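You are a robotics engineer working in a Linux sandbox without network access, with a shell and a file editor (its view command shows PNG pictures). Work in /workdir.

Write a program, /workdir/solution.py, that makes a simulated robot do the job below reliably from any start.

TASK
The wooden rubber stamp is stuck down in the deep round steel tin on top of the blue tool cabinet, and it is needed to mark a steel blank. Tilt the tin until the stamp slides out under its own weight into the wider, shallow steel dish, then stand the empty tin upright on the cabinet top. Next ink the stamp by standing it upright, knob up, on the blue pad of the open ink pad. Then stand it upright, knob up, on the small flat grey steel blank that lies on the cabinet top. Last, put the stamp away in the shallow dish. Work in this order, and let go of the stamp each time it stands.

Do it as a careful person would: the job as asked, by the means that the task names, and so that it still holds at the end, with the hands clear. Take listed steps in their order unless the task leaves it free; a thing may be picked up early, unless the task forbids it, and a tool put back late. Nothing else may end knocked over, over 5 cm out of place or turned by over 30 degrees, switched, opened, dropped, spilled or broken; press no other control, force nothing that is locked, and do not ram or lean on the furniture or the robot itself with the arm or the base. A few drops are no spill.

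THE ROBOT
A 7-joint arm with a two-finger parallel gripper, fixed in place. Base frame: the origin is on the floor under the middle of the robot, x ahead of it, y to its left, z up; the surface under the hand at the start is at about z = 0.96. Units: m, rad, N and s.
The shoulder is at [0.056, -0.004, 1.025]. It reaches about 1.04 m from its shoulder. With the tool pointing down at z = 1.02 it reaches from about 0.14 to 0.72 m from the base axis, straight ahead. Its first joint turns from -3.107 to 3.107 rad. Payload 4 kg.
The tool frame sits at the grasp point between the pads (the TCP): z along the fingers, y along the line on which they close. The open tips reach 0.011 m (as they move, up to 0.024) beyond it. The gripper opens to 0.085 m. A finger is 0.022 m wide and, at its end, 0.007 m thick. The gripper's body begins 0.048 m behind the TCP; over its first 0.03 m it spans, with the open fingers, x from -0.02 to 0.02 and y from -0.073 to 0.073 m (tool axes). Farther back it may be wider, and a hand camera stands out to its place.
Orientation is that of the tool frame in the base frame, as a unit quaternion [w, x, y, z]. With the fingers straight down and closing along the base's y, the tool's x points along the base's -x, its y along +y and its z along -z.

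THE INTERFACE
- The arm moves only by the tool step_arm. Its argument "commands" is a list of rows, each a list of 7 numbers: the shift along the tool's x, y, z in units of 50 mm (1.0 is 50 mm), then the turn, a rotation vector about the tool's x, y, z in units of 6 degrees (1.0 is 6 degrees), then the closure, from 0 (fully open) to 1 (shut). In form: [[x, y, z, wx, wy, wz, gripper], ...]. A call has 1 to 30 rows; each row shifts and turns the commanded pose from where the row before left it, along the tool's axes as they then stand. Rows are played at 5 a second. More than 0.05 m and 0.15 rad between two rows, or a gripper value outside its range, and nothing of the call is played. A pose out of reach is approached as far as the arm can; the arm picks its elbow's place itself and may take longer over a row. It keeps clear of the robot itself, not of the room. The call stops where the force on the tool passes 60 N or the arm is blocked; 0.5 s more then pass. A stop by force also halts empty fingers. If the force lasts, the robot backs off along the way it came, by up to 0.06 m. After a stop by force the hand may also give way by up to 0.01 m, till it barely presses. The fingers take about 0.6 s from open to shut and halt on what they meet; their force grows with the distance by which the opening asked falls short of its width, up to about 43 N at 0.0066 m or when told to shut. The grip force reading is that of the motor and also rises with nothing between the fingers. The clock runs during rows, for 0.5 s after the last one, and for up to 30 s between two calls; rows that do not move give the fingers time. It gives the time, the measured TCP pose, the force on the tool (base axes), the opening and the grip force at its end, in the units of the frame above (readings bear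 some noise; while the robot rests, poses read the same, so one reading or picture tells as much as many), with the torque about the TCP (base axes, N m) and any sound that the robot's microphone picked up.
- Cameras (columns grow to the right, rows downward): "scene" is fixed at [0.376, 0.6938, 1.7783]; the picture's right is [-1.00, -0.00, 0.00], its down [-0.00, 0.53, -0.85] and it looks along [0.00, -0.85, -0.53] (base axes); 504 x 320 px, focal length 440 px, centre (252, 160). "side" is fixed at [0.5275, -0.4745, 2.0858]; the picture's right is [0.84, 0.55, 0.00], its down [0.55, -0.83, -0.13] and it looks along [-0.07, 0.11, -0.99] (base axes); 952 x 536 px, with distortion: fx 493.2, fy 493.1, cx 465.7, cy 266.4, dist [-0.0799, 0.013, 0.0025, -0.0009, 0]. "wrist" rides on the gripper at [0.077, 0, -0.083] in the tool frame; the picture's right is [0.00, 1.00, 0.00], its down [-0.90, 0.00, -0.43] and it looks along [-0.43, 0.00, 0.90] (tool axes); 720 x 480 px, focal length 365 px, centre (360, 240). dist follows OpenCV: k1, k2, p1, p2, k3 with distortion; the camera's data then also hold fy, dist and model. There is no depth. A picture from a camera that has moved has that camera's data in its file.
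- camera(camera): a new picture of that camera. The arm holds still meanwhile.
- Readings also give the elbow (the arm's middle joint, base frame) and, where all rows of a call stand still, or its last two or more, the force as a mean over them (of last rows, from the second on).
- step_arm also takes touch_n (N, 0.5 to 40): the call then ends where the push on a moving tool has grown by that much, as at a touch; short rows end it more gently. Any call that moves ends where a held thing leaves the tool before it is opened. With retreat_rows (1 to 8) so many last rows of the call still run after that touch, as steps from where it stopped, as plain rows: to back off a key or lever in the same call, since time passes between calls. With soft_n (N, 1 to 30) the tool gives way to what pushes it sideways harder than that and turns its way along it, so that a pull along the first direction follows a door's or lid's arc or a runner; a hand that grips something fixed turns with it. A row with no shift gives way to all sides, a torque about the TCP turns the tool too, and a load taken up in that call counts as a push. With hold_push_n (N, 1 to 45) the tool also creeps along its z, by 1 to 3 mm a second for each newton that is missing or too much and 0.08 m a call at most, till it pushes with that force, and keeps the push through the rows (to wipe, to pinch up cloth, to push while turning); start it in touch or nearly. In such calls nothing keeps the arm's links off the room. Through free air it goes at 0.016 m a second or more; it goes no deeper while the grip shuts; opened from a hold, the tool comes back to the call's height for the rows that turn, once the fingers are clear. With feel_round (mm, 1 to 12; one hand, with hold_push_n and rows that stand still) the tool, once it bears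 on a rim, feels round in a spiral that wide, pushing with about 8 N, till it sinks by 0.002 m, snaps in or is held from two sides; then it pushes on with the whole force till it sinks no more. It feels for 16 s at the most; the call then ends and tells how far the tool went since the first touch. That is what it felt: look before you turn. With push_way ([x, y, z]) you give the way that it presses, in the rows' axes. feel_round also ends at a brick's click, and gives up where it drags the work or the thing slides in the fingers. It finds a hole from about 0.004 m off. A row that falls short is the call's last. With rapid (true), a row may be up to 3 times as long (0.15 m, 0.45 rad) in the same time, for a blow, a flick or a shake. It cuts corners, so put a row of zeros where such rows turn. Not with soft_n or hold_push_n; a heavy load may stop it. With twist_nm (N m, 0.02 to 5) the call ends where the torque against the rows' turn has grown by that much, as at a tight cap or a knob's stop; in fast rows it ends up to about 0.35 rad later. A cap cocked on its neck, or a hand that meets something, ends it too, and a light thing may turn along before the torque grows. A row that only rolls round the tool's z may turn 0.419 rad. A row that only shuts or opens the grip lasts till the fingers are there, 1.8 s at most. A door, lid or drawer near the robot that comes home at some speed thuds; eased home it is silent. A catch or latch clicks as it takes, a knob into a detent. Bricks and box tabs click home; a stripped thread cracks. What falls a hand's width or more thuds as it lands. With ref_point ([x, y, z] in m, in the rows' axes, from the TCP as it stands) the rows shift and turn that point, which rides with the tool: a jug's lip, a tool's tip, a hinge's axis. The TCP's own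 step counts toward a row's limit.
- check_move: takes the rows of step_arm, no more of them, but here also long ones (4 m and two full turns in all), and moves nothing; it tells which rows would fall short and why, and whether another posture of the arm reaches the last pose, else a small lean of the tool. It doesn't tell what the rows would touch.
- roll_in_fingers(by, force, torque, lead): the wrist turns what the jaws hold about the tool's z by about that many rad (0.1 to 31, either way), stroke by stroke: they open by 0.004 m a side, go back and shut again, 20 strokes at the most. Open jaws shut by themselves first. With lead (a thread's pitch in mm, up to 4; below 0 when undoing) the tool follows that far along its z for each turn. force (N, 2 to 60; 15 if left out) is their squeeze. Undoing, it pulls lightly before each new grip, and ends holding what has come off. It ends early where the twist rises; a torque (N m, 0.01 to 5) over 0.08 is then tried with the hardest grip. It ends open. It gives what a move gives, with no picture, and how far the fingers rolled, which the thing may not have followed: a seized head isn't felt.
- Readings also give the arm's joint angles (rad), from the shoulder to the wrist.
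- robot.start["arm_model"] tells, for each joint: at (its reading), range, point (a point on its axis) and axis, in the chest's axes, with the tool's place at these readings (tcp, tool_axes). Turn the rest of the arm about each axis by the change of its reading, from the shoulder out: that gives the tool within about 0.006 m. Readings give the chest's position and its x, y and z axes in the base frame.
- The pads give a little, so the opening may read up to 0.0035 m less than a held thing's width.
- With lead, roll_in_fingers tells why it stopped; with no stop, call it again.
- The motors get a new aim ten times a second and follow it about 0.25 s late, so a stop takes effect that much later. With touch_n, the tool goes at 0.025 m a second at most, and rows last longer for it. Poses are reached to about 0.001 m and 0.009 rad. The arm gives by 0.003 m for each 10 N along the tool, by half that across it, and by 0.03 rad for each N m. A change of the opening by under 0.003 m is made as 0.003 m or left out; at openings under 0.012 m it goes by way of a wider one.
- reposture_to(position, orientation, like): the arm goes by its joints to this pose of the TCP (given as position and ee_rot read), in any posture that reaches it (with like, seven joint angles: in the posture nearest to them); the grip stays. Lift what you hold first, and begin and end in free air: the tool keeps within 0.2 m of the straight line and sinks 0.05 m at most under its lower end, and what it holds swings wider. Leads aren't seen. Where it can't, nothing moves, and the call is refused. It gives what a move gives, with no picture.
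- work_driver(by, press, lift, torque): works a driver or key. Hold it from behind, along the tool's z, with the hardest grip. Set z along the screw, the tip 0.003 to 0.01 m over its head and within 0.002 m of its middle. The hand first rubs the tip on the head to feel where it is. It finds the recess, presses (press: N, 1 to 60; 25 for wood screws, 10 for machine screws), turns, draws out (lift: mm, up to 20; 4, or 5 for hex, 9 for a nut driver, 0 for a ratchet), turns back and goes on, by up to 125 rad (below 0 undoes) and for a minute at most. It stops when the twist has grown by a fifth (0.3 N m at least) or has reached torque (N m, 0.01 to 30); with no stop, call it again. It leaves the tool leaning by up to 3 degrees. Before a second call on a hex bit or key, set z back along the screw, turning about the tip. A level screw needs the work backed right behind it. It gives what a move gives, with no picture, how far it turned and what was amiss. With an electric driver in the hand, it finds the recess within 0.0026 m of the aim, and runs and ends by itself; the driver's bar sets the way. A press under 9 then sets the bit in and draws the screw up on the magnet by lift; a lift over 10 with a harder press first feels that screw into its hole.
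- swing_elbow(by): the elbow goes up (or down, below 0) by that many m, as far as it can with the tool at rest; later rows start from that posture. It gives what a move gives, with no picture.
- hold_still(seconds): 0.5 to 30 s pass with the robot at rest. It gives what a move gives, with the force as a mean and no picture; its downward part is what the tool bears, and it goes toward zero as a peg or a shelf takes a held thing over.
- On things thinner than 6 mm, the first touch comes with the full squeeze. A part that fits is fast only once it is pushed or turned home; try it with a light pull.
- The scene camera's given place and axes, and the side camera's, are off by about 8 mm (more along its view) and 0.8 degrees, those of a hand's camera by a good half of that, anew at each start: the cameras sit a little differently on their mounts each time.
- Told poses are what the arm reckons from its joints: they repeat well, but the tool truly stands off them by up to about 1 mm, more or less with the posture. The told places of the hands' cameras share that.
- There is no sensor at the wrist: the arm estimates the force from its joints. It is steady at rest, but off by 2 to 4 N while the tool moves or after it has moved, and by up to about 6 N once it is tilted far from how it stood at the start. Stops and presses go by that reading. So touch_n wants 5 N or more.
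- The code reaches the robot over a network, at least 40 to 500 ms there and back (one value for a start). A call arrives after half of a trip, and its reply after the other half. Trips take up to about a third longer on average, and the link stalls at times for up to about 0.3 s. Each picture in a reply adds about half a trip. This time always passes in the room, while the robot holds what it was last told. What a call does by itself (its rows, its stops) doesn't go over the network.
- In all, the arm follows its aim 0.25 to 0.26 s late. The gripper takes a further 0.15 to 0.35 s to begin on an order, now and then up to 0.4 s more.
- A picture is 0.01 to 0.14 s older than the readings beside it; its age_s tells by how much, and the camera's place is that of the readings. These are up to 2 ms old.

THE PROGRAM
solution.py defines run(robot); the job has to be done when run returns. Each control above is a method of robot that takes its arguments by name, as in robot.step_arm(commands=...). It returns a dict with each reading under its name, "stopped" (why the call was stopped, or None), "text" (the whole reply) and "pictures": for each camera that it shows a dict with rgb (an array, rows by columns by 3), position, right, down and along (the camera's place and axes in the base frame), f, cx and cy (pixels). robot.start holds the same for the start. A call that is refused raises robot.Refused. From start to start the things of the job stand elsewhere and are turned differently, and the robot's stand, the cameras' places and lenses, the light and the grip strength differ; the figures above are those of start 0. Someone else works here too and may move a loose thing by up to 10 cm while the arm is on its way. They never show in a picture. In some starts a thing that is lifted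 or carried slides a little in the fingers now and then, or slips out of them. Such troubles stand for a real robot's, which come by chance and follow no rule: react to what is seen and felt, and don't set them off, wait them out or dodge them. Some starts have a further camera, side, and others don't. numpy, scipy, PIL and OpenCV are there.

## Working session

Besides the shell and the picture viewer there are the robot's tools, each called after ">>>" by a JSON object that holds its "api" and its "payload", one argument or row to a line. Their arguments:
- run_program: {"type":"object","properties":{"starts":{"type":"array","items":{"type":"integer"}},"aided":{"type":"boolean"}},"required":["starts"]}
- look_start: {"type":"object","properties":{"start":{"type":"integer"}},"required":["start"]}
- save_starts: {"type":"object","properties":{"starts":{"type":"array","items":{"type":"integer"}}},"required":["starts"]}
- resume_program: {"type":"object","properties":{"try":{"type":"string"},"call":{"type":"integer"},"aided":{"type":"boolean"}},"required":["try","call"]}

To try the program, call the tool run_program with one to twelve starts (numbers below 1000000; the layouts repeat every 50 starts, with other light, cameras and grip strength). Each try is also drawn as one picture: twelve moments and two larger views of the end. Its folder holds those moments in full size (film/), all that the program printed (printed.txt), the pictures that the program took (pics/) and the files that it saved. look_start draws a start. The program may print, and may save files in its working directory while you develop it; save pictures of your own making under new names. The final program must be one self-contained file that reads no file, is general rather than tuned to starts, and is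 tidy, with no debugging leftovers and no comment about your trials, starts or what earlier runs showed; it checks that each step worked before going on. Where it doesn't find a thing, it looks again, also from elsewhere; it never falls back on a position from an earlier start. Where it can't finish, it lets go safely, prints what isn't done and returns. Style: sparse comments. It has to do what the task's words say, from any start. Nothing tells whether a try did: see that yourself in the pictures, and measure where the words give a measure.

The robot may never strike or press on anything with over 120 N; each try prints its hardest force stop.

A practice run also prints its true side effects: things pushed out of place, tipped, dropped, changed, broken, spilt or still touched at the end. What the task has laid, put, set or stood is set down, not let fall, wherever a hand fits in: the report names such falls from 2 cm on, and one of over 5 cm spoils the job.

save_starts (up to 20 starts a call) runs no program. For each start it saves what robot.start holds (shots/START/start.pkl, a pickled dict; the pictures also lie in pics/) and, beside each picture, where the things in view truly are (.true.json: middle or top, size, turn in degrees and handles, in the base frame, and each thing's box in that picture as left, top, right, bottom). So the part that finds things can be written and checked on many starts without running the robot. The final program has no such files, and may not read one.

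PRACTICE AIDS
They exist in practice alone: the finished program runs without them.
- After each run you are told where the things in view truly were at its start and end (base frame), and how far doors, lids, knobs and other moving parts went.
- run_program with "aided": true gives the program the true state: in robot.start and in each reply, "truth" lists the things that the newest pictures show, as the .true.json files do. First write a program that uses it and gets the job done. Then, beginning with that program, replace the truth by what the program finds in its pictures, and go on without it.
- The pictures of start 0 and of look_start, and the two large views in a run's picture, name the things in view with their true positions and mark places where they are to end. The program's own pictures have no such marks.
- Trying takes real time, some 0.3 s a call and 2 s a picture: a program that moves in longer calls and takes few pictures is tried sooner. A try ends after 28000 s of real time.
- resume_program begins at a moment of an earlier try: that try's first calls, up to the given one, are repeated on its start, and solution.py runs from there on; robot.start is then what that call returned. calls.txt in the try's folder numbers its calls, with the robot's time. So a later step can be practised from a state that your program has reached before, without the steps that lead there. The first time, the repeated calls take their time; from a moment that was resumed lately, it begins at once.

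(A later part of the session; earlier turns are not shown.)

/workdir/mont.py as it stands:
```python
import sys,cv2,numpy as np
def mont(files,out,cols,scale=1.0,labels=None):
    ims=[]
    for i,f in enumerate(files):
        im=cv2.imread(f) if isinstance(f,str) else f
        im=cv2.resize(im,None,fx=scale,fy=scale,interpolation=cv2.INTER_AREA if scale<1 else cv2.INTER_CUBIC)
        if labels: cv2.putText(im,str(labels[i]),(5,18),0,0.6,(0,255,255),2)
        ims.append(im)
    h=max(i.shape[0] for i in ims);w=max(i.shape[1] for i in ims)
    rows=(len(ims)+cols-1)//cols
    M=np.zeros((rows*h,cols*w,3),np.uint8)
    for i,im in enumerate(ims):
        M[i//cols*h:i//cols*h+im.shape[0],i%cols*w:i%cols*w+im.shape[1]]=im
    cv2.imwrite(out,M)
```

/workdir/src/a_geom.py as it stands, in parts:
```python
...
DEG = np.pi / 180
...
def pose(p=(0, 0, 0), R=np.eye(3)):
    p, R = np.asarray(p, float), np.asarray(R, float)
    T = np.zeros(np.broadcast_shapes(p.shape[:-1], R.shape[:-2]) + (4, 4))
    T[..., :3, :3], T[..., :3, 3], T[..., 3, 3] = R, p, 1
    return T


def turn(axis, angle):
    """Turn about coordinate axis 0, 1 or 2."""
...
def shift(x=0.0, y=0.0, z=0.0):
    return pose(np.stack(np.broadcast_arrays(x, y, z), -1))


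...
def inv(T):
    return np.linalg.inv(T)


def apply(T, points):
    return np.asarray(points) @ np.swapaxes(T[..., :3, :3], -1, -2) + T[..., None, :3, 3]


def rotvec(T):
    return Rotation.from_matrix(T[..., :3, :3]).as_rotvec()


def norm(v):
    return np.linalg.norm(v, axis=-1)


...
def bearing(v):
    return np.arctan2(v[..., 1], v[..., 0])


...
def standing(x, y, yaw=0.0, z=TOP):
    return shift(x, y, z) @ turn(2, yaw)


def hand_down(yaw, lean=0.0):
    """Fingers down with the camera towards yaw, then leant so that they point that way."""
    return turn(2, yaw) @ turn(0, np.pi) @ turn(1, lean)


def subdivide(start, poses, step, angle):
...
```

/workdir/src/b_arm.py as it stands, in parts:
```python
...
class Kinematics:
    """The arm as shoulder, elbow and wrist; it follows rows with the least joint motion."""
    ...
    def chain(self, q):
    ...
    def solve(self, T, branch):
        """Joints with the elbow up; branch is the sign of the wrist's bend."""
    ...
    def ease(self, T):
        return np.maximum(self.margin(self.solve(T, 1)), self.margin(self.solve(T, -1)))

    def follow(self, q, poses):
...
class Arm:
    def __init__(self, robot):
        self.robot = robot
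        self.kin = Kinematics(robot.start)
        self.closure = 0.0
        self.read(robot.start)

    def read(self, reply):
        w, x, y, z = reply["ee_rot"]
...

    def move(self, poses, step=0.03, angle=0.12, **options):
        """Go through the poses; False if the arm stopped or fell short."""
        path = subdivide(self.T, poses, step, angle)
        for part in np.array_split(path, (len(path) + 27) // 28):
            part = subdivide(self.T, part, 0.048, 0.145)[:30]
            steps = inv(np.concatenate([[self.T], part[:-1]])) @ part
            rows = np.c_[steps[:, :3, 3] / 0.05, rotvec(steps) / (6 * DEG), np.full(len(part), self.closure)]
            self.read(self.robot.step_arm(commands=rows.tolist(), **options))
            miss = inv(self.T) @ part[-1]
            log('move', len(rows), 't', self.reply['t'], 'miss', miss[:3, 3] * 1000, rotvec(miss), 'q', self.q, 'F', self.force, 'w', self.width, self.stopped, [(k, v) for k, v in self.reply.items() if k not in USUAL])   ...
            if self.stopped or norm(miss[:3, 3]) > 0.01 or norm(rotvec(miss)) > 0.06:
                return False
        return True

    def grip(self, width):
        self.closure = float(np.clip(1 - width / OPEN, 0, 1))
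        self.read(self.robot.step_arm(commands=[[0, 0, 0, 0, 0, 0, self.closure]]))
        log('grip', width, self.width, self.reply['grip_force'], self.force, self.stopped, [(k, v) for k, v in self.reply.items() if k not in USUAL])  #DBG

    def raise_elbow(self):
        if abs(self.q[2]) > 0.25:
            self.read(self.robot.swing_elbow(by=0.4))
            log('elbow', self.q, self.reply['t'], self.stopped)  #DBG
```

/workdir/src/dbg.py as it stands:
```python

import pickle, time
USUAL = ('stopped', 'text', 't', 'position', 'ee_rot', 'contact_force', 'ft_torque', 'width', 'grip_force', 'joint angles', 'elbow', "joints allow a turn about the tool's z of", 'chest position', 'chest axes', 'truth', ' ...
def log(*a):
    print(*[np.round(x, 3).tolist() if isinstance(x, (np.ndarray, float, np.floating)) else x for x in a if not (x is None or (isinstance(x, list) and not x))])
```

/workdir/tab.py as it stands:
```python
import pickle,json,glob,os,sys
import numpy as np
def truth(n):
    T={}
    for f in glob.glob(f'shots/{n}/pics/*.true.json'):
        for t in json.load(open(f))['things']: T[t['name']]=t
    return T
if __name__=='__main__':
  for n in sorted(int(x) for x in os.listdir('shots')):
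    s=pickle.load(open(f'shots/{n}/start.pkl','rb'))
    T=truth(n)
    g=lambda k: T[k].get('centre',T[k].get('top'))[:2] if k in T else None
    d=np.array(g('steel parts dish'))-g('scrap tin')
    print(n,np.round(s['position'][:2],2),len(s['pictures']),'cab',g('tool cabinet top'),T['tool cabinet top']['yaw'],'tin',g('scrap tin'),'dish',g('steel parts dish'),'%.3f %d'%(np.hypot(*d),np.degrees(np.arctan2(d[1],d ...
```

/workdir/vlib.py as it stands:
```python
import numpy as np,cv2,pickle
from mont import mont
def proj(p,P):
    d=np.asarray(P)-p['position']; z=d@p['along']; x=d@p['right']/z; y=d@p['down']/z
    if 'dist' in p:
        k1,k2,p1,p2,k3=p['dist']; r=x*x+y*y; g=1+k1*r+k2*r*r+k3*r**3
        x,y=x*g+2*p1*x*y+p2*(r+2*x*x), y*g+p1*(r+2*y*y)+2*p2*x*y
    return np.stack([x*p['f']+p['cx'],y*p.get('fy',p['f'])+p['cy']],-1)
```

```bash
cd /workdir; cut -c1-260 runs/007_start2/printed.txt | head -58; python3 -c "
from vlib import *
out=pickle.load(open('runs/007_start2/out.pkl','rb'))
ims=[(o[1]['rgb'][...,::-1].copy(),i) for i,o in enumerate(out) if o[0]=='wrist']
mont([i[0] for i in ims],'v/a.png',4,0.55,[i[1] for i in ims])
"
```

```text
pred [-0.773, 0.19, -0.024, 0.907, -0.017, 1.614, 0.047] [-0.757, 0.19, -0.0, 0.907, -0.024, 1.615, 0.051]
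move 20 t 4.8 miss [-0.245, -0.166, -0.111] [-0.002, 0.004, 0.004] q [-0.747, 0.195, 0.023, 0.897, -0.035, 1.623, 0.063] F [0.5, 0.9, -0.5] w 0.085
grip 0.03 0.03 0.1 [0.5, 1.0, -0.6] [('mean force', [0.53, 1.02, -0.63])]
pred [-0.357, 0.02, -0.19, 1.905, 0.292, 0.456, -0.386] [-0.171, 0.019, -0.0, 1.905, 0.28, 0.455, -0.375]
move 10 t 11.0 miss [0.342, -1.659, -0.987] [0.003, -0.003, 0.005] q [-0.356, 0.026, -0.183, 1.904, 0.298, 0.449, -0.382] F [0.5, 0.9, -1.1] w 0.03
move 8 t 16.5 miss [-0.214, 2.113, 1.012] [-0.003, 0.001, 0.0] q [-0.216, 0.119, -0.052, 2.082, 0.663, 0.208, -0.775] F [1.3, -0.7, -1.4] w 0.03
grip 0 0.007 40.1 [1.5, -0.9, -1.4] [('mean force', [1.41, -1.03, -1.39])]
     scrap tin [0.555, -0.175, 0.999] -85.0 1 None
     rubber stamp [0.552, -0.173, 1.004] -87.0 1 [[0.552, -0.173, 1.026]]
move 4 t 22.0 miss [-0.565, -0.082, -0.038] [-0.004, 0.001, -0.002] q [-0.347, 0.044, -0.175, 1.946, 0.325, 0.393, -0.419] F [0.0, 0.6, -3.1] w 0.007
     scrap tin [0.555, -0.177, 1.058] -85.0 1 None
     rubber stamp [0.552, -0.176, 1.063] -87.0 1 [[0.552, -0.176, 1.085]]
t: 25.3
position: [0.5651, -0.1253, 1.0979]
ee_rot: [0.063, 0.911, -0.158, 0.377]
contact_force: [-0.1, 0.7, -2.9]
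mean force: [-0.08, 0.71, -2.95]
ft_torque: [-0.12, -0.27, -0.34]
width: 0.0068
grip_force: 39.9
joint angles: [-0.346, 0.045, -0.173, 1.948, 0.326, 0.391, -0.421]
elbow: [0.075, -0.0111, 1.4453]
chest position: [0.0, -0.0, 1.0249]
chest axes: [[1.0, 0.0, 0.0], [0.0, 1.0, 0.0], [0.0, 0.0, 1.0]]
pred [-0.221, 0.263, 0.482, 1.68, -0.0, 0.429, -2.409] 0.323
move 28 t 31.9 miss [-0.931, 0.324, -0.037] [0.003, -0.003, 0.004] q [-0.557, 0.588, 0.068, 0.853, -0.016, 1.286, -1.18] F [0.8, 0.5, -2.7] w 0.007
     scrap tin [0.582, -0.356, 1.079] -165.0 38 None
     rubber stamp [0.573, -0.37, 1.073] -166.0 38 [[0.565, -0.381, 1.09]]
move 20 t 38.2 miss [-0.24, 0.137, 0.891] [-0.002, -0.006, -0.001] q [-0.255, 0.244, 0.433, 1.689, 0.065, 0.436, -2.464] F [0.5, 0.6, -1.9] w 0.007
     scrap tin [0.581, -0.352, 1.069] 97.0 79 None
     rubber stamp [0.566, -0.365, 1.044] 86.0 89 [[0.544, -0.363, 1.045]]
tilt 95 0.047 0.111
move 9 t 43.0 miss [-0.291, -0.216, -0.717] [0.002, 0.005, 0.0] q [-0.684, 0.183, 0.003, 2.023, -0.072, -0.096, -2.349] F [-0.6, -1.8, -3.1] w 0.007
     scrap tin [0.569, -0.349, 1.06] 74.0 94 None
     rubber stamp [0.56, -0.363, 1.033] 75.0 105 [[0.539, -0.361, 1.027]]
tilt 105 0.041 0.08
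move 6 t 46.6 miss [0.419, -0.388, 0.016] [-0.002, 0.003, 0.003] q [-0.895, 0.218, -0.18, 2.206, 0.086, -0.466, -2.519] F [0.3, -0.8, -1.5] w 0.007
     scrap tin [0.559, -0.346, 1.06] 58.0 104 None
     rubber stamp [0.549, -0.353, 1.027] 52.0 119 [[0.532, -0.345, 1.017]]
tilt 112 0.037 0.056
move 5 t 50.0 miss [-0.303, 0.359, 1.272] [0.002, -0.002, -0.003] q [-0.951, 0.281, -0.199, 2.32, 0.147, -0.744, -2.581] F [-0.1, -1.0, -1.3] w 0.007
     scrap tin [0.551, -0.345, 1.058] 49.0 110 None
     rubber stamp [0.527, -0.345, 1.007] 34.0 141 [[0.517, -0.335, 0.99]]
tilt 119 0.035 0.035
move 5 t 53.4 miss [0.285, -0.131, -0.131] [-0.001, 0.002, 0.003] q [-0.976, 0.389, -0.199, 2.412, 0.168, -1.054, -2.587] F [-0.2, -0.4, -0.3] w 0.007
     scrap tin [0.545, -0.343, 1.057] 41.0 118 None
     rubber stamp [0.526, -0.345, 1.007] 35.0 141 [[0.516, -0.335, 0.99]]
tilt 126 0.035 0.015
move 5 t 56.9 miss [-0.157, -0.237, -0.878] [-0.005, -0.001, -0.004] q [-0.979, 0.468, -0.173, 2.468, 0.195, -1.295, -2.627] F [-1.1, 0.2, -2.5] w 0.007
     scrap tin [0.538, -0.343, 1.073] 35.0 125 None
     rubber stamp [0.496, -0.324, 0.99] -11.0 89 [[0.5, -0.303, 0.99]]
move 27 t 65.5 miss [0.157, -0.289, 0.089] [0.002, -0.002, -0.002] q [-0.648, 0.581, -0.12, 0.878, 0.108, 1.264, -1.319] F [0.4, 0.0, -1.6] w 0.007
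move 26 t 71.7 miss [-0.277, 0.024, 1.378] [-0.005, 0.001, -0.0] q [-0.586, 0.051, -0.424, 1.943, 0.363, 0.394, -0.45] F [0.3, 1.1, -2.9] w 0.007
move 4 t 74.2 miss [1.336, 0.304, -0.545] [-0.005, 0.001, -0.0] q [-0.435, 0.124, -0.284, 2.07, 0.733, 0.232, -0.831] F [-0.9, 1.2, -2.0] w 0.007
move 9 t 77.0 miss [-4.42, 0.082, 3.883] [0.008, -0.004, -0.002] q [-0.379, 0.129, -0.234, 2.077, 0.819, 0.229, -0.927] F [0.0, 1.3, -0.2] w 0.007 stopped in row 9: the force on the tool changed by as much as was asked; the commanded pose now lies on the row's
grip 0.03 0.03 0.1 [0.1, 1.5, -1.3] [('mean force', [0.12, 1.39, -0.97])]
move 4 t 80.2 miss [-0.328, 0.293, -0.086] [-0.003, 0.0, 0.0] q [-0.565, 0.033, -0.398, 1.894, 0.295, 0.456, -0.382] F [0.8, 0.7, -2.8] w 0.03
grip 0.085 0.085 0.1 [0.6, 0.8, -3.0] [('mean force', [0.65, 0.72, -2.96])]
```

View /workdir/v/a.png

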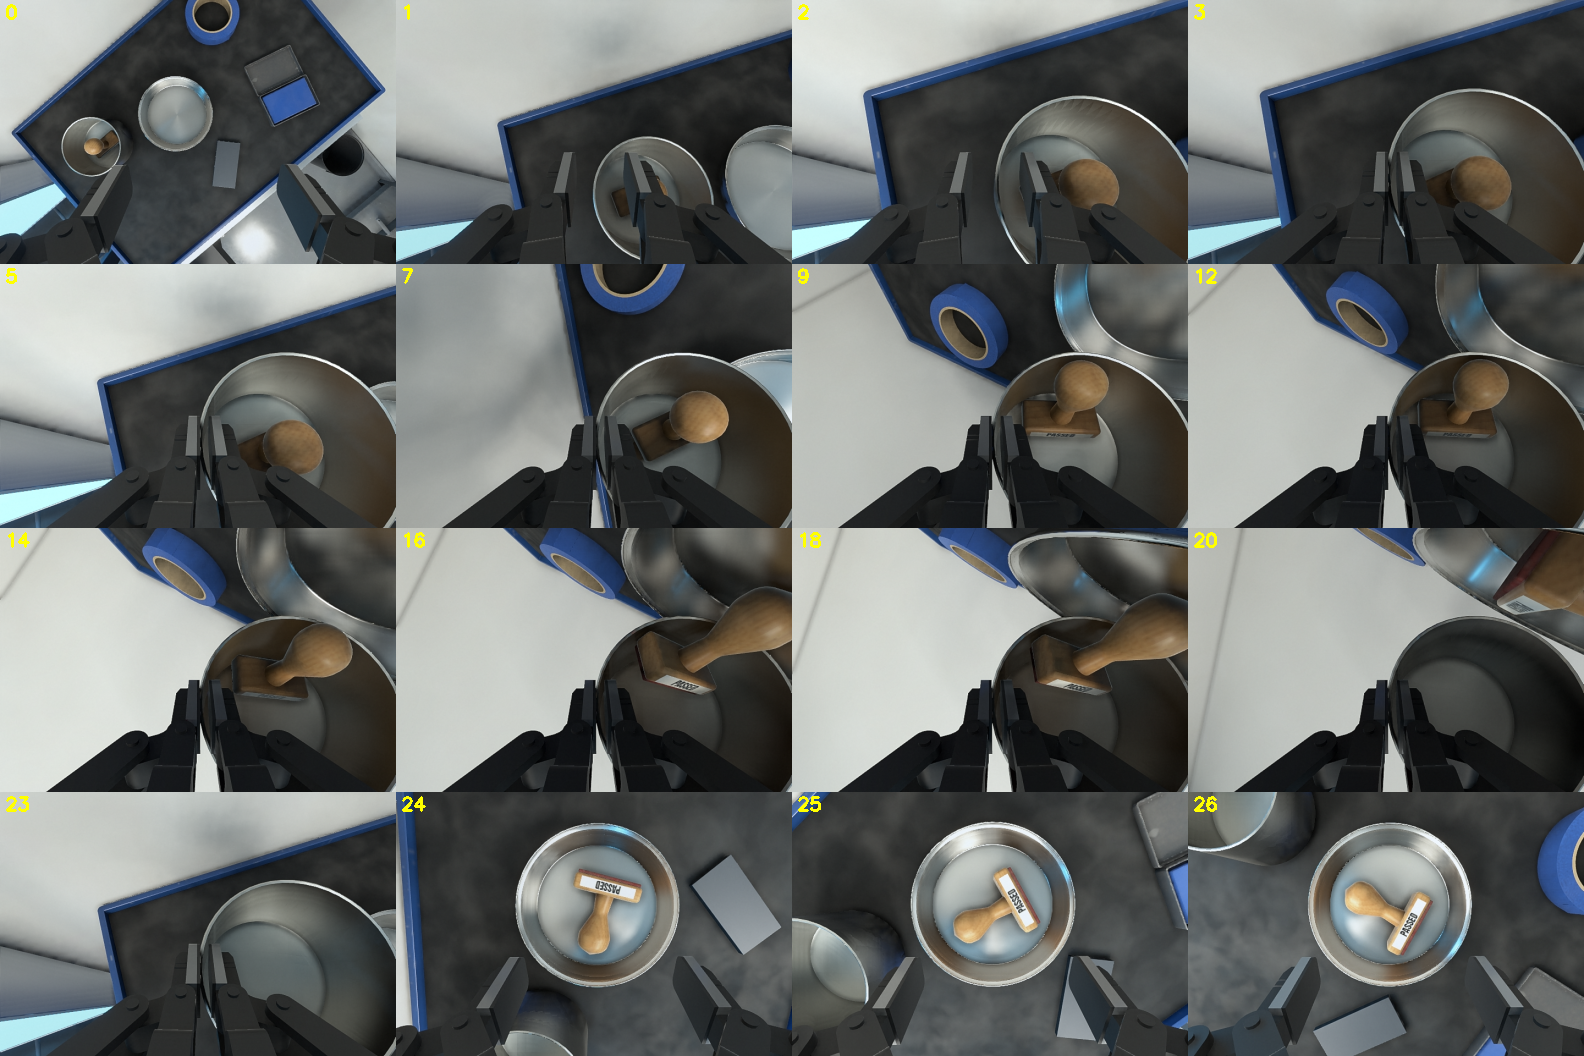

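```bash
cd /workdir; python3 -c "
from vlib import *
out=pickle.load(open('runs/007_start2/out.pkl','rb'))
ims=[]
for i in (24,25,26):
    c,p,T,w,_=out[i]
    a=np.radians(79); ex=np.array([np.cos(a),np.sin(a),0]); ey=np.array([-np.sin(a),np.cos(a),0])
    u,v=np.meshgrid(np.arange(-0.06,0.06,0.0002),np.arange(-0.05,0.05,0.0002))
    P=np.array([0.496,-0.324,0.99])+u[...,None]*ex+v[...,None]*ey
    m=proj(p,P).astype(np.float32)
    im=cv2.remap(p['rgb'][...,::-1].copy(),m[...,0],m[...,1],cv2.INTER_CUBIC)
    for k in range(-6,6):
        x=int((k/100+0.06)/0.0002); cv2.line(im,(x,0),(x,549),(0,255,255) if k==0 else (0,140,0),1); cv2.putText(im,str(k),(x+2,495),0,0.4,(0,0,255),1)
    for k in range(-5,5):
        y=int((k/100+0.05)/0.0002); cv2.line(im,(0,y),(724,y),(0,255,255) if k==0 else (0,140,0),1); cv2.putText(im,str(k),(2,y-2),0,0.4,(0,0,255),1)
    ims.append(im); print(p['position'])
ims.append(cv2.resize(out[16][1]['rgb'][60:360,360:720,::-1],(600,500),interpolation=cv2.INTER_CUBIC))
mont(ims,'v/a.png',2)
"
```

```text
[ 0.5005 -0.3489  1.187 ]
[ 0.5123 -0.3426  1.1863]
[ 0.5144 -0.328   1.1874]
```

View /workdir/v/a.png

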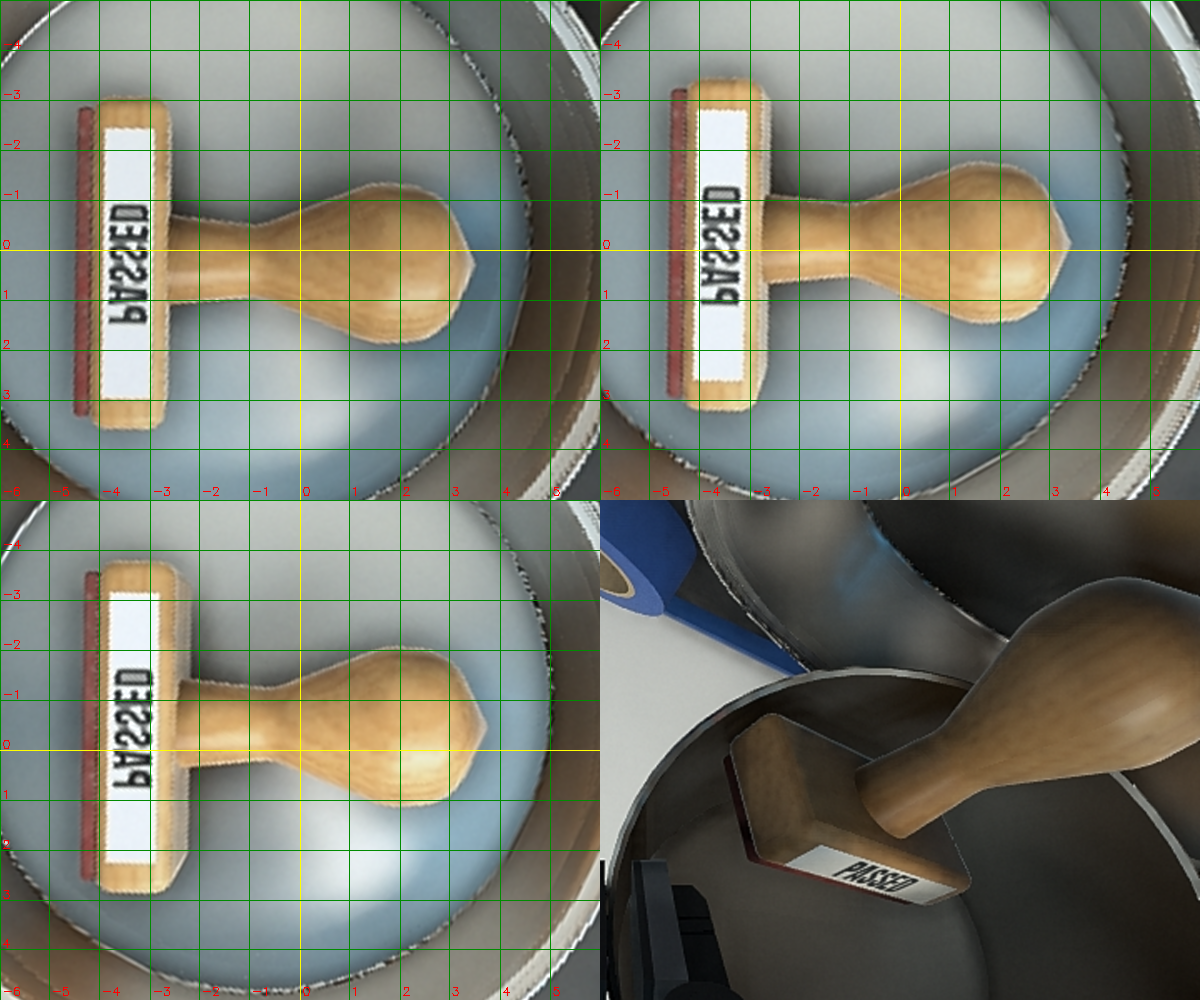

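```bash
cd /workdir; python3 - <<'E'
s=open('src/b_arm.py').read()
a=s.index('    def move(self'); b=s.index('    def grip(self')
s=s[:a]+'''    def move(self, poses, step=0.03, angle=0.12, **options):
        """Go through the poses; False if the arm stopped or fell short."""
        path = subdivide(self.aim, poses, step, angle)
        for part in np.array_split(path, (len(path) + 27) // 28):
            part = subdivide(self.aim, part, 0.048, 0.145)[:30]
            steps = inv(np.concatenate([[self.aim], part[:-1]])) @ part
            rows = np.c_[steps[:, :3, 3] / 0.05, rotvec(steps) / (6 * DEG), np.full(len(part), self.closure)]
            self.read(self.robot.step_arm(commands=rows.tolist(), **options))
            miss = inv(self.T) @ part[-1]
            log('move', len(rows), 't', self.reply['t'], 'miss', miss[:3, 3] * 1000, rotvec(miss), 'q', self.q, 'F', self.force, 'w', self.width, self.stopped, [(k, v) for k, v in self.reply.items() if k not in USUAL and 'stopped' not in k])  #DBG
            if self.stopped or norm(miss[:3, 3]) > 0.01 or norm(rotvec(miss)) > 0.06:
                self.aim = self.T
                return False
            self.aim = part[-1]
        return True

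'''+s[b:]
s=s.replace("        self.read(robot.start)\n","        self.read(robot.start)\n        self.aim = self.T\n")
open('src/b_arm.py','w').write(s)
E
cat > exphead.py <<'E'

def setup(robot):
    arm = Arm(robot); K = arm.kin
    out = []
    def shot(c):
        r = robot.camera(camera=c); out.append((c, r['pictures'][c], arm.T, arm.width, r['truth']))
        for t in r['truth']:
            if t['name'] in ('rubber stamp',): print('    ', t['name'], t['centre'], t['yaw'], t['tilt'], t.get('handles'), t['foot_top_z'], 'tool', np.round(apply(inv(arm.T), t['handles'])[0], 4))
        pickle.dump(out, open('out.pkl', 'wb'))
        return {t['name']: t for t in r['truth']}
    def jmove(T, b=1):
        q1 = K.solve(T, b)
        path = list(K.chain(arm.q + (q1 - arm.q) * np.linspace(0, 1, 11)[1:-1, None])[0]) + [T]
        log('pred', K.follow(arm.q, path)[-1], q1)
        arm.move(path, 0.04, 0.14); arm.raise_elbow()
    return arm, K, shot, jmove
E
cat > exp3.py <<'E'
def run(robot):
    arm, K, shot, jmove = setup(robot)
    knob = np.array([0.5, -0.303, 0.99]); a = 79 * DEG
    S = pose(knob) @ turn(2, a) @ turn(1, np.pi / 2) @ shift(0, 0, -0.061)
    G = pose(knob) @ hand_down(a + np.pi, 40 * DEG) @ shift(0, 0, -0.014)
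    held = inv(S) @ G
    arm.grip(0.055)
    jmove(shift(0, 0, 0.03) @ G @ shift(0, 0, -0.05)); shot('wrist')
    arm.move([G @ shift(0, 0, -0.03)]); arm.move([G], 0.005, touch_n=8); shot('wrist')
    arm.grip(0); shot('wrist')
    arm.move([shift(0, 0, 0.07) @ G], 0.015); shot('wrist')
    robot.hold_still(seconds=5); shot('wrist')
    goal = standing(0.401 - 0.035 * np.sin(105 * DEG), -0.544 + 0.035 * np.cos(75 * DEG), 0, 0.974)
    best = max((K.ease(goal @ turn(2, y) @ held), y) for y in (165 * DEG, -15 * DEG)); log(best)
    P = goal @ turn(2, best[1]) @ held
    jmove(shift(0, 0, 0.05) @ P); shot('wrist'); shot('side'); shot('scene')
    arm.move([shift(0, 0, 0.008) @ P], 0.015); shot('wrist')
    for k in range(14):
        arm.move([shift(0, 0, -0.001) @ arm.aim]); log(arm.T[2, 3] - P[2, 3])
        if arm.force[2] > 6: break
    shot('wrist')
    arm.grip(0.06); shot('wrist')
    arm.move([arm.aim @ shift(0, 0, -0.08)], 0.02); shot('wrist')
    T = shot('side')
    knob = np.array(T['rubber stamp']['handles'][0]); yaw = T['rubber stamp']['yaw'] * DEG
    G = pose(knob) @ hand_down(bearing(knob - K.shoulder), 25 * DEG) @ shift(0, 0, -0.005)
    jmove(G @ shift(0, 0, -0.08)); shot('wrist')
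    arm.move([G], 0.01); shot('wrist')
    arm.grip(0); shot('wrist')
    arm.move([shift(0, 0, 0.05) @ G], 0.015); shot('wrist')
    arm.move([shift(0, 0, 0.005) @ G], 0.015)
    arm.move([shift(0, 0, -0.005) @ G], 0.0005, touch_n=6); log(arm.T[2, 3] - G[2, 3])
    arm.grip(0.06); shot('wrist')
    arm.move([arm.aim @ shift(0, 0, -0.08)], 0.02); shot('wrist')
E
cat src/a_geom.py src/dbg.py src/b_arm.py exphead.py exp3.py > solution.py; tail -2 runs/007_start2/calls.txt
```

```text
53 96.1 s camera
54 96.8 s camera
```

>>> {"api": "resume_program", "payload": {
  "try": "007_start2",
  "call": 54,
  "aided": true
}}

```text
start 2: the program ran to its end; ended at 179 s after 53 calls; force stops 0; side effects: none; picture: runs/008_start2/film.png
truly, at the start (base frame, m): scrap tin middle [0.55, -0.175, 0.997], turned -90.0 degrees; steel parts dish middle [0.499, -0.332, 0.981], turned 86.0 degrees; tool cabinet top top [0.476, -0.37, 0.96], turned -90.0 degrees; rubber stamp middle [0.55, -0.175, 1.003], turned -90.0 degrees; ink pad middle [0.401, -0.544, 0.968], turned -105.0 degrees; short steel blank middle [0.347, -0.343, 0.964], turned -47.0 degrees; top tool cabinet drawer middle [0.377, -0.37, 0.872], slid to 0.0 (shut 0.0, open 0.375)
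truly, at the end (base frame, m): scrap tin middle [0.554, -0.18, 0.997], turned -86.0 degrees; steel parts dish middle [0.47, -0.334, 0.981], turned 113.0 degrees; tool cabinet top top [0.476, -0.37, 0.96], turned -90.0 degrees; rubber stamp middle [0.368, -0.53, 0.99], turned -116.0 degrees; ink pad middle [0.396, -0.541, 0.968], turned -109.0 degrees; short steel blank middle [0.347, -0.343, 0.964], turned -47.0 degrees; top tool cabinet drawer middle [0.377, -0.37, 0.872], slid to 0.0 (shut 0.0, open 0.375); masking tape middle [0.61, -0.525, 0.972], turned -90.0 degrees; second tool cabinet drawer middle [0.377, -0.37, 0.779], slid to 0.0 (shut 0.0, open 0.375); third tool cabinet drawer middle [0.377, -0.37, 0.685], slid to 0.0 (shut 0.0, open 0.375)
truly, parts that move: top tool cabinet drawer slides from 0 (shut) to 375 (open) mm: 0 at the start, 0 to 0 on the way, 0 at the end; second tool cabinet drawer slides from 0 (shut) to 375 (open) mm: 0 at the start, 0 to 0 on the way, 0 at the end; third tool cabinet drawer slides from 0 (shut) to 375 (open) mm: 0 at the start, 0 to 0 on the way, 0 at the end; fourth tool cabinet drawer slides from 0 (shut) to 375 (open) mm: 0 at the start, 0 to 0 on the way, 0 at the end
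 -1.36])]
     rubber stamp [0.369, -0.538, 0.99] -105.0 89 [[0.39, -0.543, 0.99]] [0.973, 1.006] tool [ 0.0136 -0.0016  0.058 ]
move 5 t 152.7 miss [-0.375, -0.373, 0.408] [0.001, -0.003, -0.002] q [-1.374, 0.405, 0.264, 1.578, -1.059, 1.19, -1.363] F [0.5, 0.9, -2.7] w 0.06
     rubber stamp [0.369, -0.538, 0.99] -105.0 89 [[0.39, -0.543, 0.99]] [0.973, 1.006] tool [ 0.0136 -0.0025  0.138 ]
     rubber stamp [0.369, -0.538, 0.99] -105.0 89 [[0.39, -0.543, 0.99]] [0.973, 1.006] tool [ 0.0136 -0.0025  0.138 ]
pred [-0.984, 0.394, 0.062, 1.389, -0.036, 0.923, 0.026] [-1.025, 0.393, -0.0, 1.389, 0.0, 0.923, 0.0]
move 20 t 159.1 miss [0.149, 0.068, 0.141] [-0.002, -0.002, 0.003] q [-0.997, 0.391, 0.047, 1.395, -0.03, 0.92, 0.028] F [0.3, -0.2, -1.6] w 0.06
     rubber stamp [0.369, -0.538, 0.99] -105.0 89 [[0.39, -0.543, 0.99]] [0.973, 1.006] tool [-0.      0.0003  0.0851]
move 9 t 162.5 miss [0.168, -0.138, 0.928] [-0.002, -0.002, 0.001] q [-0.997, 0.518, 0.051, 1.426, -0.044, 0.761, 0.035] F [1.7, 0.4, 1.5] w 0.06
     rubber stamp [0.369, -0.538, 0.989] -105.0 89 [[0.39, -0.544, 0.99]] [0.973, 1.006] tool [0.0009 0.0004 0.0063]
grip 0 0.035 41.0 [1.4, -0.9, 3.8] [('mean force', [1.56, -0.59, 3.3])]
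     rubber stamp [0.37, -0.534, 0.989] -109.0 89 [[0.39, -0.541, 0.99]] [0.973, 1.006] tool [-0.0038 -0.0013  0.0085]
move 4 t 168.3 miss [0.957, -0.068, -0.03] [-0.002, 0.0, 0.001] q [-0.993, 0.482, 0.058, 1.323, -0.044, 0.901, 0.033] F [1.4, 0.2, -2.6] w 0.033
     rubber stamp [0.369, -0.53, 1.033] -116.0 89 [[0.388, -0.539, 1.034]] [1.016, 1.05] tool [-0.0056 -0.0004  0.0085]
move 4 t 170.7 miss [0.063, -0.33, 0.876] [0.002, 0.0, 0.002] q [-0.991, 0.515, 0.058, 1.415, -0.047, 0.777, 0.038] F [0.1, -1.0, 2.1] w 0.032
move 21 t 174.1 miss [-3.504, -0.562, 10.023] [0.002, 0.003, -0.0] q [-0.991, 0.515, 0.059, 1.414, -0.047, 0.78, 0.038] F [-0.2, -0.8, 1.8] w 0.032 stopped in row 12: the force on the tool changed by as much as was asked; the commanded pose now lies on the row's line, as far along as the tool got
0.006
grip 0.06 0.06 0.2 [0.1, -0.9, 0.7] [('mean force', [-0.01, -0.94, 0.87])]
     rubber stamp [0.368, -0.53, 0.99] -116.0 89 [[0.388, -0.539, 0.99]] [0.973, 1.006] tool [-0.0055 -0.001   0.0086]
move 5 t 178.4 miss [0.169, 0.754, -0.809] [0.0, 0.0, 0.0] q [-0.981, 0.389, 0.07, 1.379, -0.04, 0.939, 0.031] F [0.1, -1.0, -1.8] w 0.06
     rubber stamp [0.368, -0.53, 0.99] -116.0 89 [[0.388, -0.539, 0.99]] [0.973, 1.006] tool [-0.0053 -0.0002  0.0878]
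```

```bash
cd /workdir; cut -c1-200 runs/008_start2/printed.txt | head -22; python3 -c "
from vlib import *
out=pickle.load(open('runs/008_start2/out.pkl','rb'))
ims=[(o[1]['rgb'][...,::-1].copy(),i) for i,o in enumerate(out)][:9]
mont([cv2.resize(i[0],(720,480)) for i in ims],'v/a.png',3,0.65,[i[1] for i in ims])
"
```

```text
grip 0.055 0.055 0.1 [-1.1, 0.4, -1.6] [('mean force', [-1.12, 0.33, -1.65])]
pred [0.029, 0.48, 0.265, 1.405, 0.6, 1.311, -1.726] [-0.138, 0.47, -0.0, 1.405, 0.714, 1.374, -1.809]
move 20 t 103.6 miss [-0.065, -0.5, 0.433] [-0.004, 0.003, 0.001] q [0.028, 0.469, 0.267, 1.414, 0.6, 1.309, -1.723] F [-0.4, -1.1, -0.4] w 0.055
elbow [0.028, 0.469, 0.265, 1.414, 0.599, 1.309, -1.719] 104.9
     rubber stamp [0.496, -0.324, 0.99] -11.0 89 [[0.5, -0.303, 0.99]] [0.973, 1.006] tool [-0.0189 -0.0003  0.0873]
move 2 t 107.1 miss [0.378, 0.076, -0.213] [-0.001, 0.002, 0.003] q [0.01, 0.511, 0.278, 1.504, 0.613, 1.185, -1.777] F [0.4, -0.9, 0.0] w 0.055
move 6 t 109.3 miss [-0.361, -0.325, 3.029] [-0.004, 0.014, 0.004] q [-0.028, 0.529, 0.284, 1.538, 0.611, 1.112, -1.77] F [-0.5, 2.0, 5.6] w 0.055
     rubber stamp [0.496, -0.324, 0.99] -11.0 89 [[0.5, -0.303, 0.99]] [0.973, 1.006] tool [-0.0002 -0.0003  0.017 ]
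grip 0 0.03 40.4 [-0.6, 0.9, 6.2] [('mean force', [-0.41, 1.19, 5.61])]
     rubber stamp [0.496, -0.324, 0.989] -10.0 89 [[0.5, -0.303, 0.99]] [0.973, 1.006] tool [-0.001   0.0001  0.0167]
move 5 t 114.7 miss [-0.267, -0.149, -0.256] [0.001, 0.001, 0.001] q [-0.021, 0.469, 0.293, 1.412, 0.595, 1.265, -1.662] F [0.8, -1.2, 0.1] w 0.03
     rubber stamp [0.496, -0.326, 1.057] -10.0 90 [[0.5, -0.304, 1.057]] [1.041, 1.073] tool [-0.0014 -0.0004  0.0167]
     rubber stamp [0.496, -0.326, 1.056] -10.0 90 [[0.5, -0.304, 1.057]] [1.04, 1.073] tool [-0.0014 -0.0004  0.0167]
(np.float64(0.832973671737186), -0.2617993877991494)
pred [-1.282, 0.454, 0.222, 1.487, -1.055, 1.108, -1.478] [-1.428, 0.446, -0.0, 1.487, -0.959, 1.036, -1.53]
move 20 t 126.9 miss [-0.483, -0.24, 0.264] [0.003, -0.0, -0.003] q [-1.276, 0.449, 0.236, 1.494, -1.059, 1.117, -1.477] F [1.4, 0.2, -3.1] w 0.031
     rubber stamp [0.352, -0.531, 1.073] -104.0 58 [[0.371, -0.535, 1.084]] [1.038, 1.108] tool [-0.0021  0.0006  0.0177]
     rubber stamp [0.353, -0.531, 1.073] -104.0 58 [[0.371, -0.535, 1.084]] [1.038, 1.108] tool [-0.0021  0.0006  0.0177]
     rubber stamp [0.353, -0.531, 1.073] -104.0 58 [[0.371, -0.535, 1.084]] [1.038, 1.108] tool [-0.0021  0.0006  0.0177]
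move 3 t 130.6 miss [-0.847, -0.07, -0.234] [0.001, -0.0, -0.004] q [-1.286, 0.489, 0.218, 1.573, -1.117, 1.052, -1.36] F [0.5, 0.2, -1.7] w 0.031
     rubber stamp [0.353, -0.531, 1.031] -104.0 58 [[0.371, -0.536, 1.042]] [0.996, 1.065] tool [-0.0026 -0.0001  0.0174]
move 1 t 132.4 miss [-0.452, -0.388, 0.072] [0.001, 0.0, -0.002] q [-1.286, 0.49, 0.218, 1.573, -1.119, 1.051, -1.358] F [0.6, 0.5, -1.7] w 0.031
```

View /workdir/v/a.png

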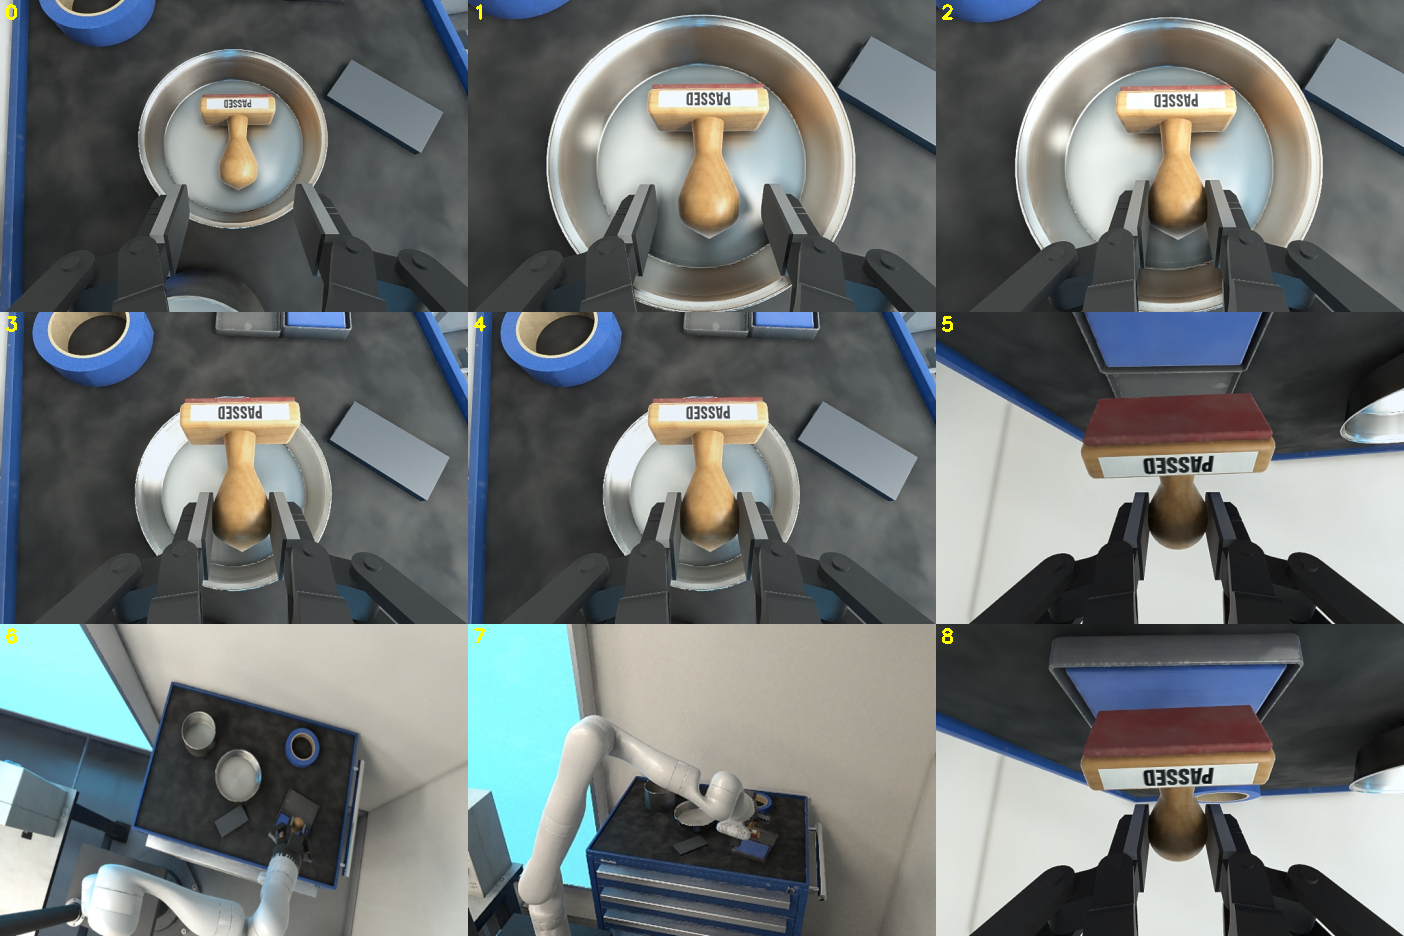

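```bash
cd /workdir; cat src/a_geom.py src/dbg.py src/b_arm.py > lib0.py; python3 -c "
from lib0 import *
from vlib import *
s=pickle.load(open('shots/2/start.pkl','rb')); K=Kinematics(s)
q0=np.array([-0.021, 0.469, 0.293, 1.412, 0.595, 1.265, -1.662]); q1=np.array([-1.428, 0.446, -0.0, 1.487, -0.959, 1.036, -1.53])
T=K.chain(q0+(q1-q0)*np.linspace(0,1,11)[:,None])[0]
foot=inv(T[0])@np.array([0.488,-0.364,1.057,1])
print((T@foot)[:,:3].round(3))
ns=[0,2,6,18,21,41,24,30]
mont([f'shots/{n}/pics/000_side.png' for n in ns],'v/a.png',3,0.5,ns)
"
```

```text
[[ 0.488 -0.364  1.057]
 [ 0.456 -0.372  1.015]
 [ 0.432 -0.374  0.98 ]
 [ 0.416 -0.373  0.955]
 [ 0.408 -0.375  0.939]
 [ 0.407 -0.381  0.933]
 [ 0.408 -0.395  0.935]
 [ 0.409 -0.418  0.947]
 [ 0.406 -0.451  0.966]
 [ 0.395 -0.492  0.992]
 [ 0.372 -0.539  1.025]]
```

View /workdir/v/a.png

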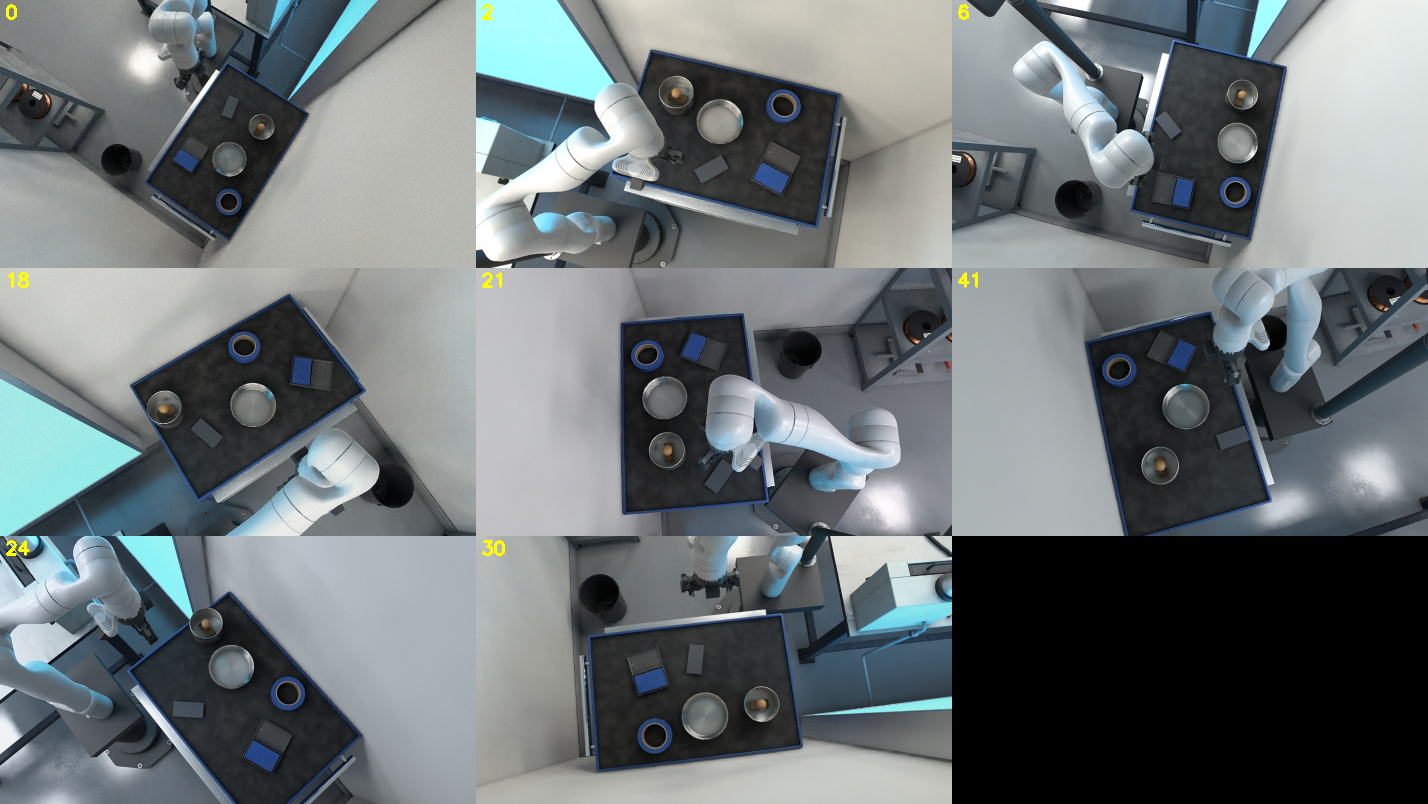

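```bash
cd /workdir
python3 -c "
from lib0 import *
from vlib import *
ims=[]
for n in (1,7,14,21,34,48):
    s=pickle.load(open(f'shots/{n}/start.pkl','rb')); p=s['pictures']['wrist']; a=Arm(type('R',(),{'start':s}))
    im=cv2.resize(p['rgb'][...,::-1],None,fx=3,fy=3,interpolation=cv2.INTER_CUBIC)
    for sg in (-1,1):
        Q=np.array([[.011,sg*.0425,.011],[.011,sg*.0495,.011],[.011,sg*.0495,-.0265],[.011,sg*.0425,-.0265]])
        u=proj(p,apply(a.T,Q)); cv2.polylines(im,[(u*3).astype(np.int32)],True,(0,255,255),1)
    ims.append(np.hstack([im[840:1440,330:780],im[840:1440,1400:1850]]))
mont(ims,'v/a.png',2,0.8)
s=pickle.load(open(f'shots/6/start.pkl','rb')); p=s['pictures']['side']
d=p['along']+p['right']*(286-p['cx'])/p['f']+p['down']*(144-p['cy'])/p['f']; print(p['position']+d*(0.74-p['position'][2])/d[2])
s=pickle.load(open(f'shots/2/start.pkl','rb')); p=s['pictures']['side']
for u,v,z in ((2*(845-476),2*160,0),(2*(945-476),2*122,0)):
  d=p['along']+p['right']*(u-p['cx'])/p['f']+p['down']*(v-p['cy'])/p['f']; print(p['position']+d*(z-p['position'][2])/d[2])
"
```

```text
[-0.05742715  0.17272866  0.74      ]
[ 0.72368185 -1.09418263  0.        ]
[ 1.11219596 -1.66689622  0.        ]
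```

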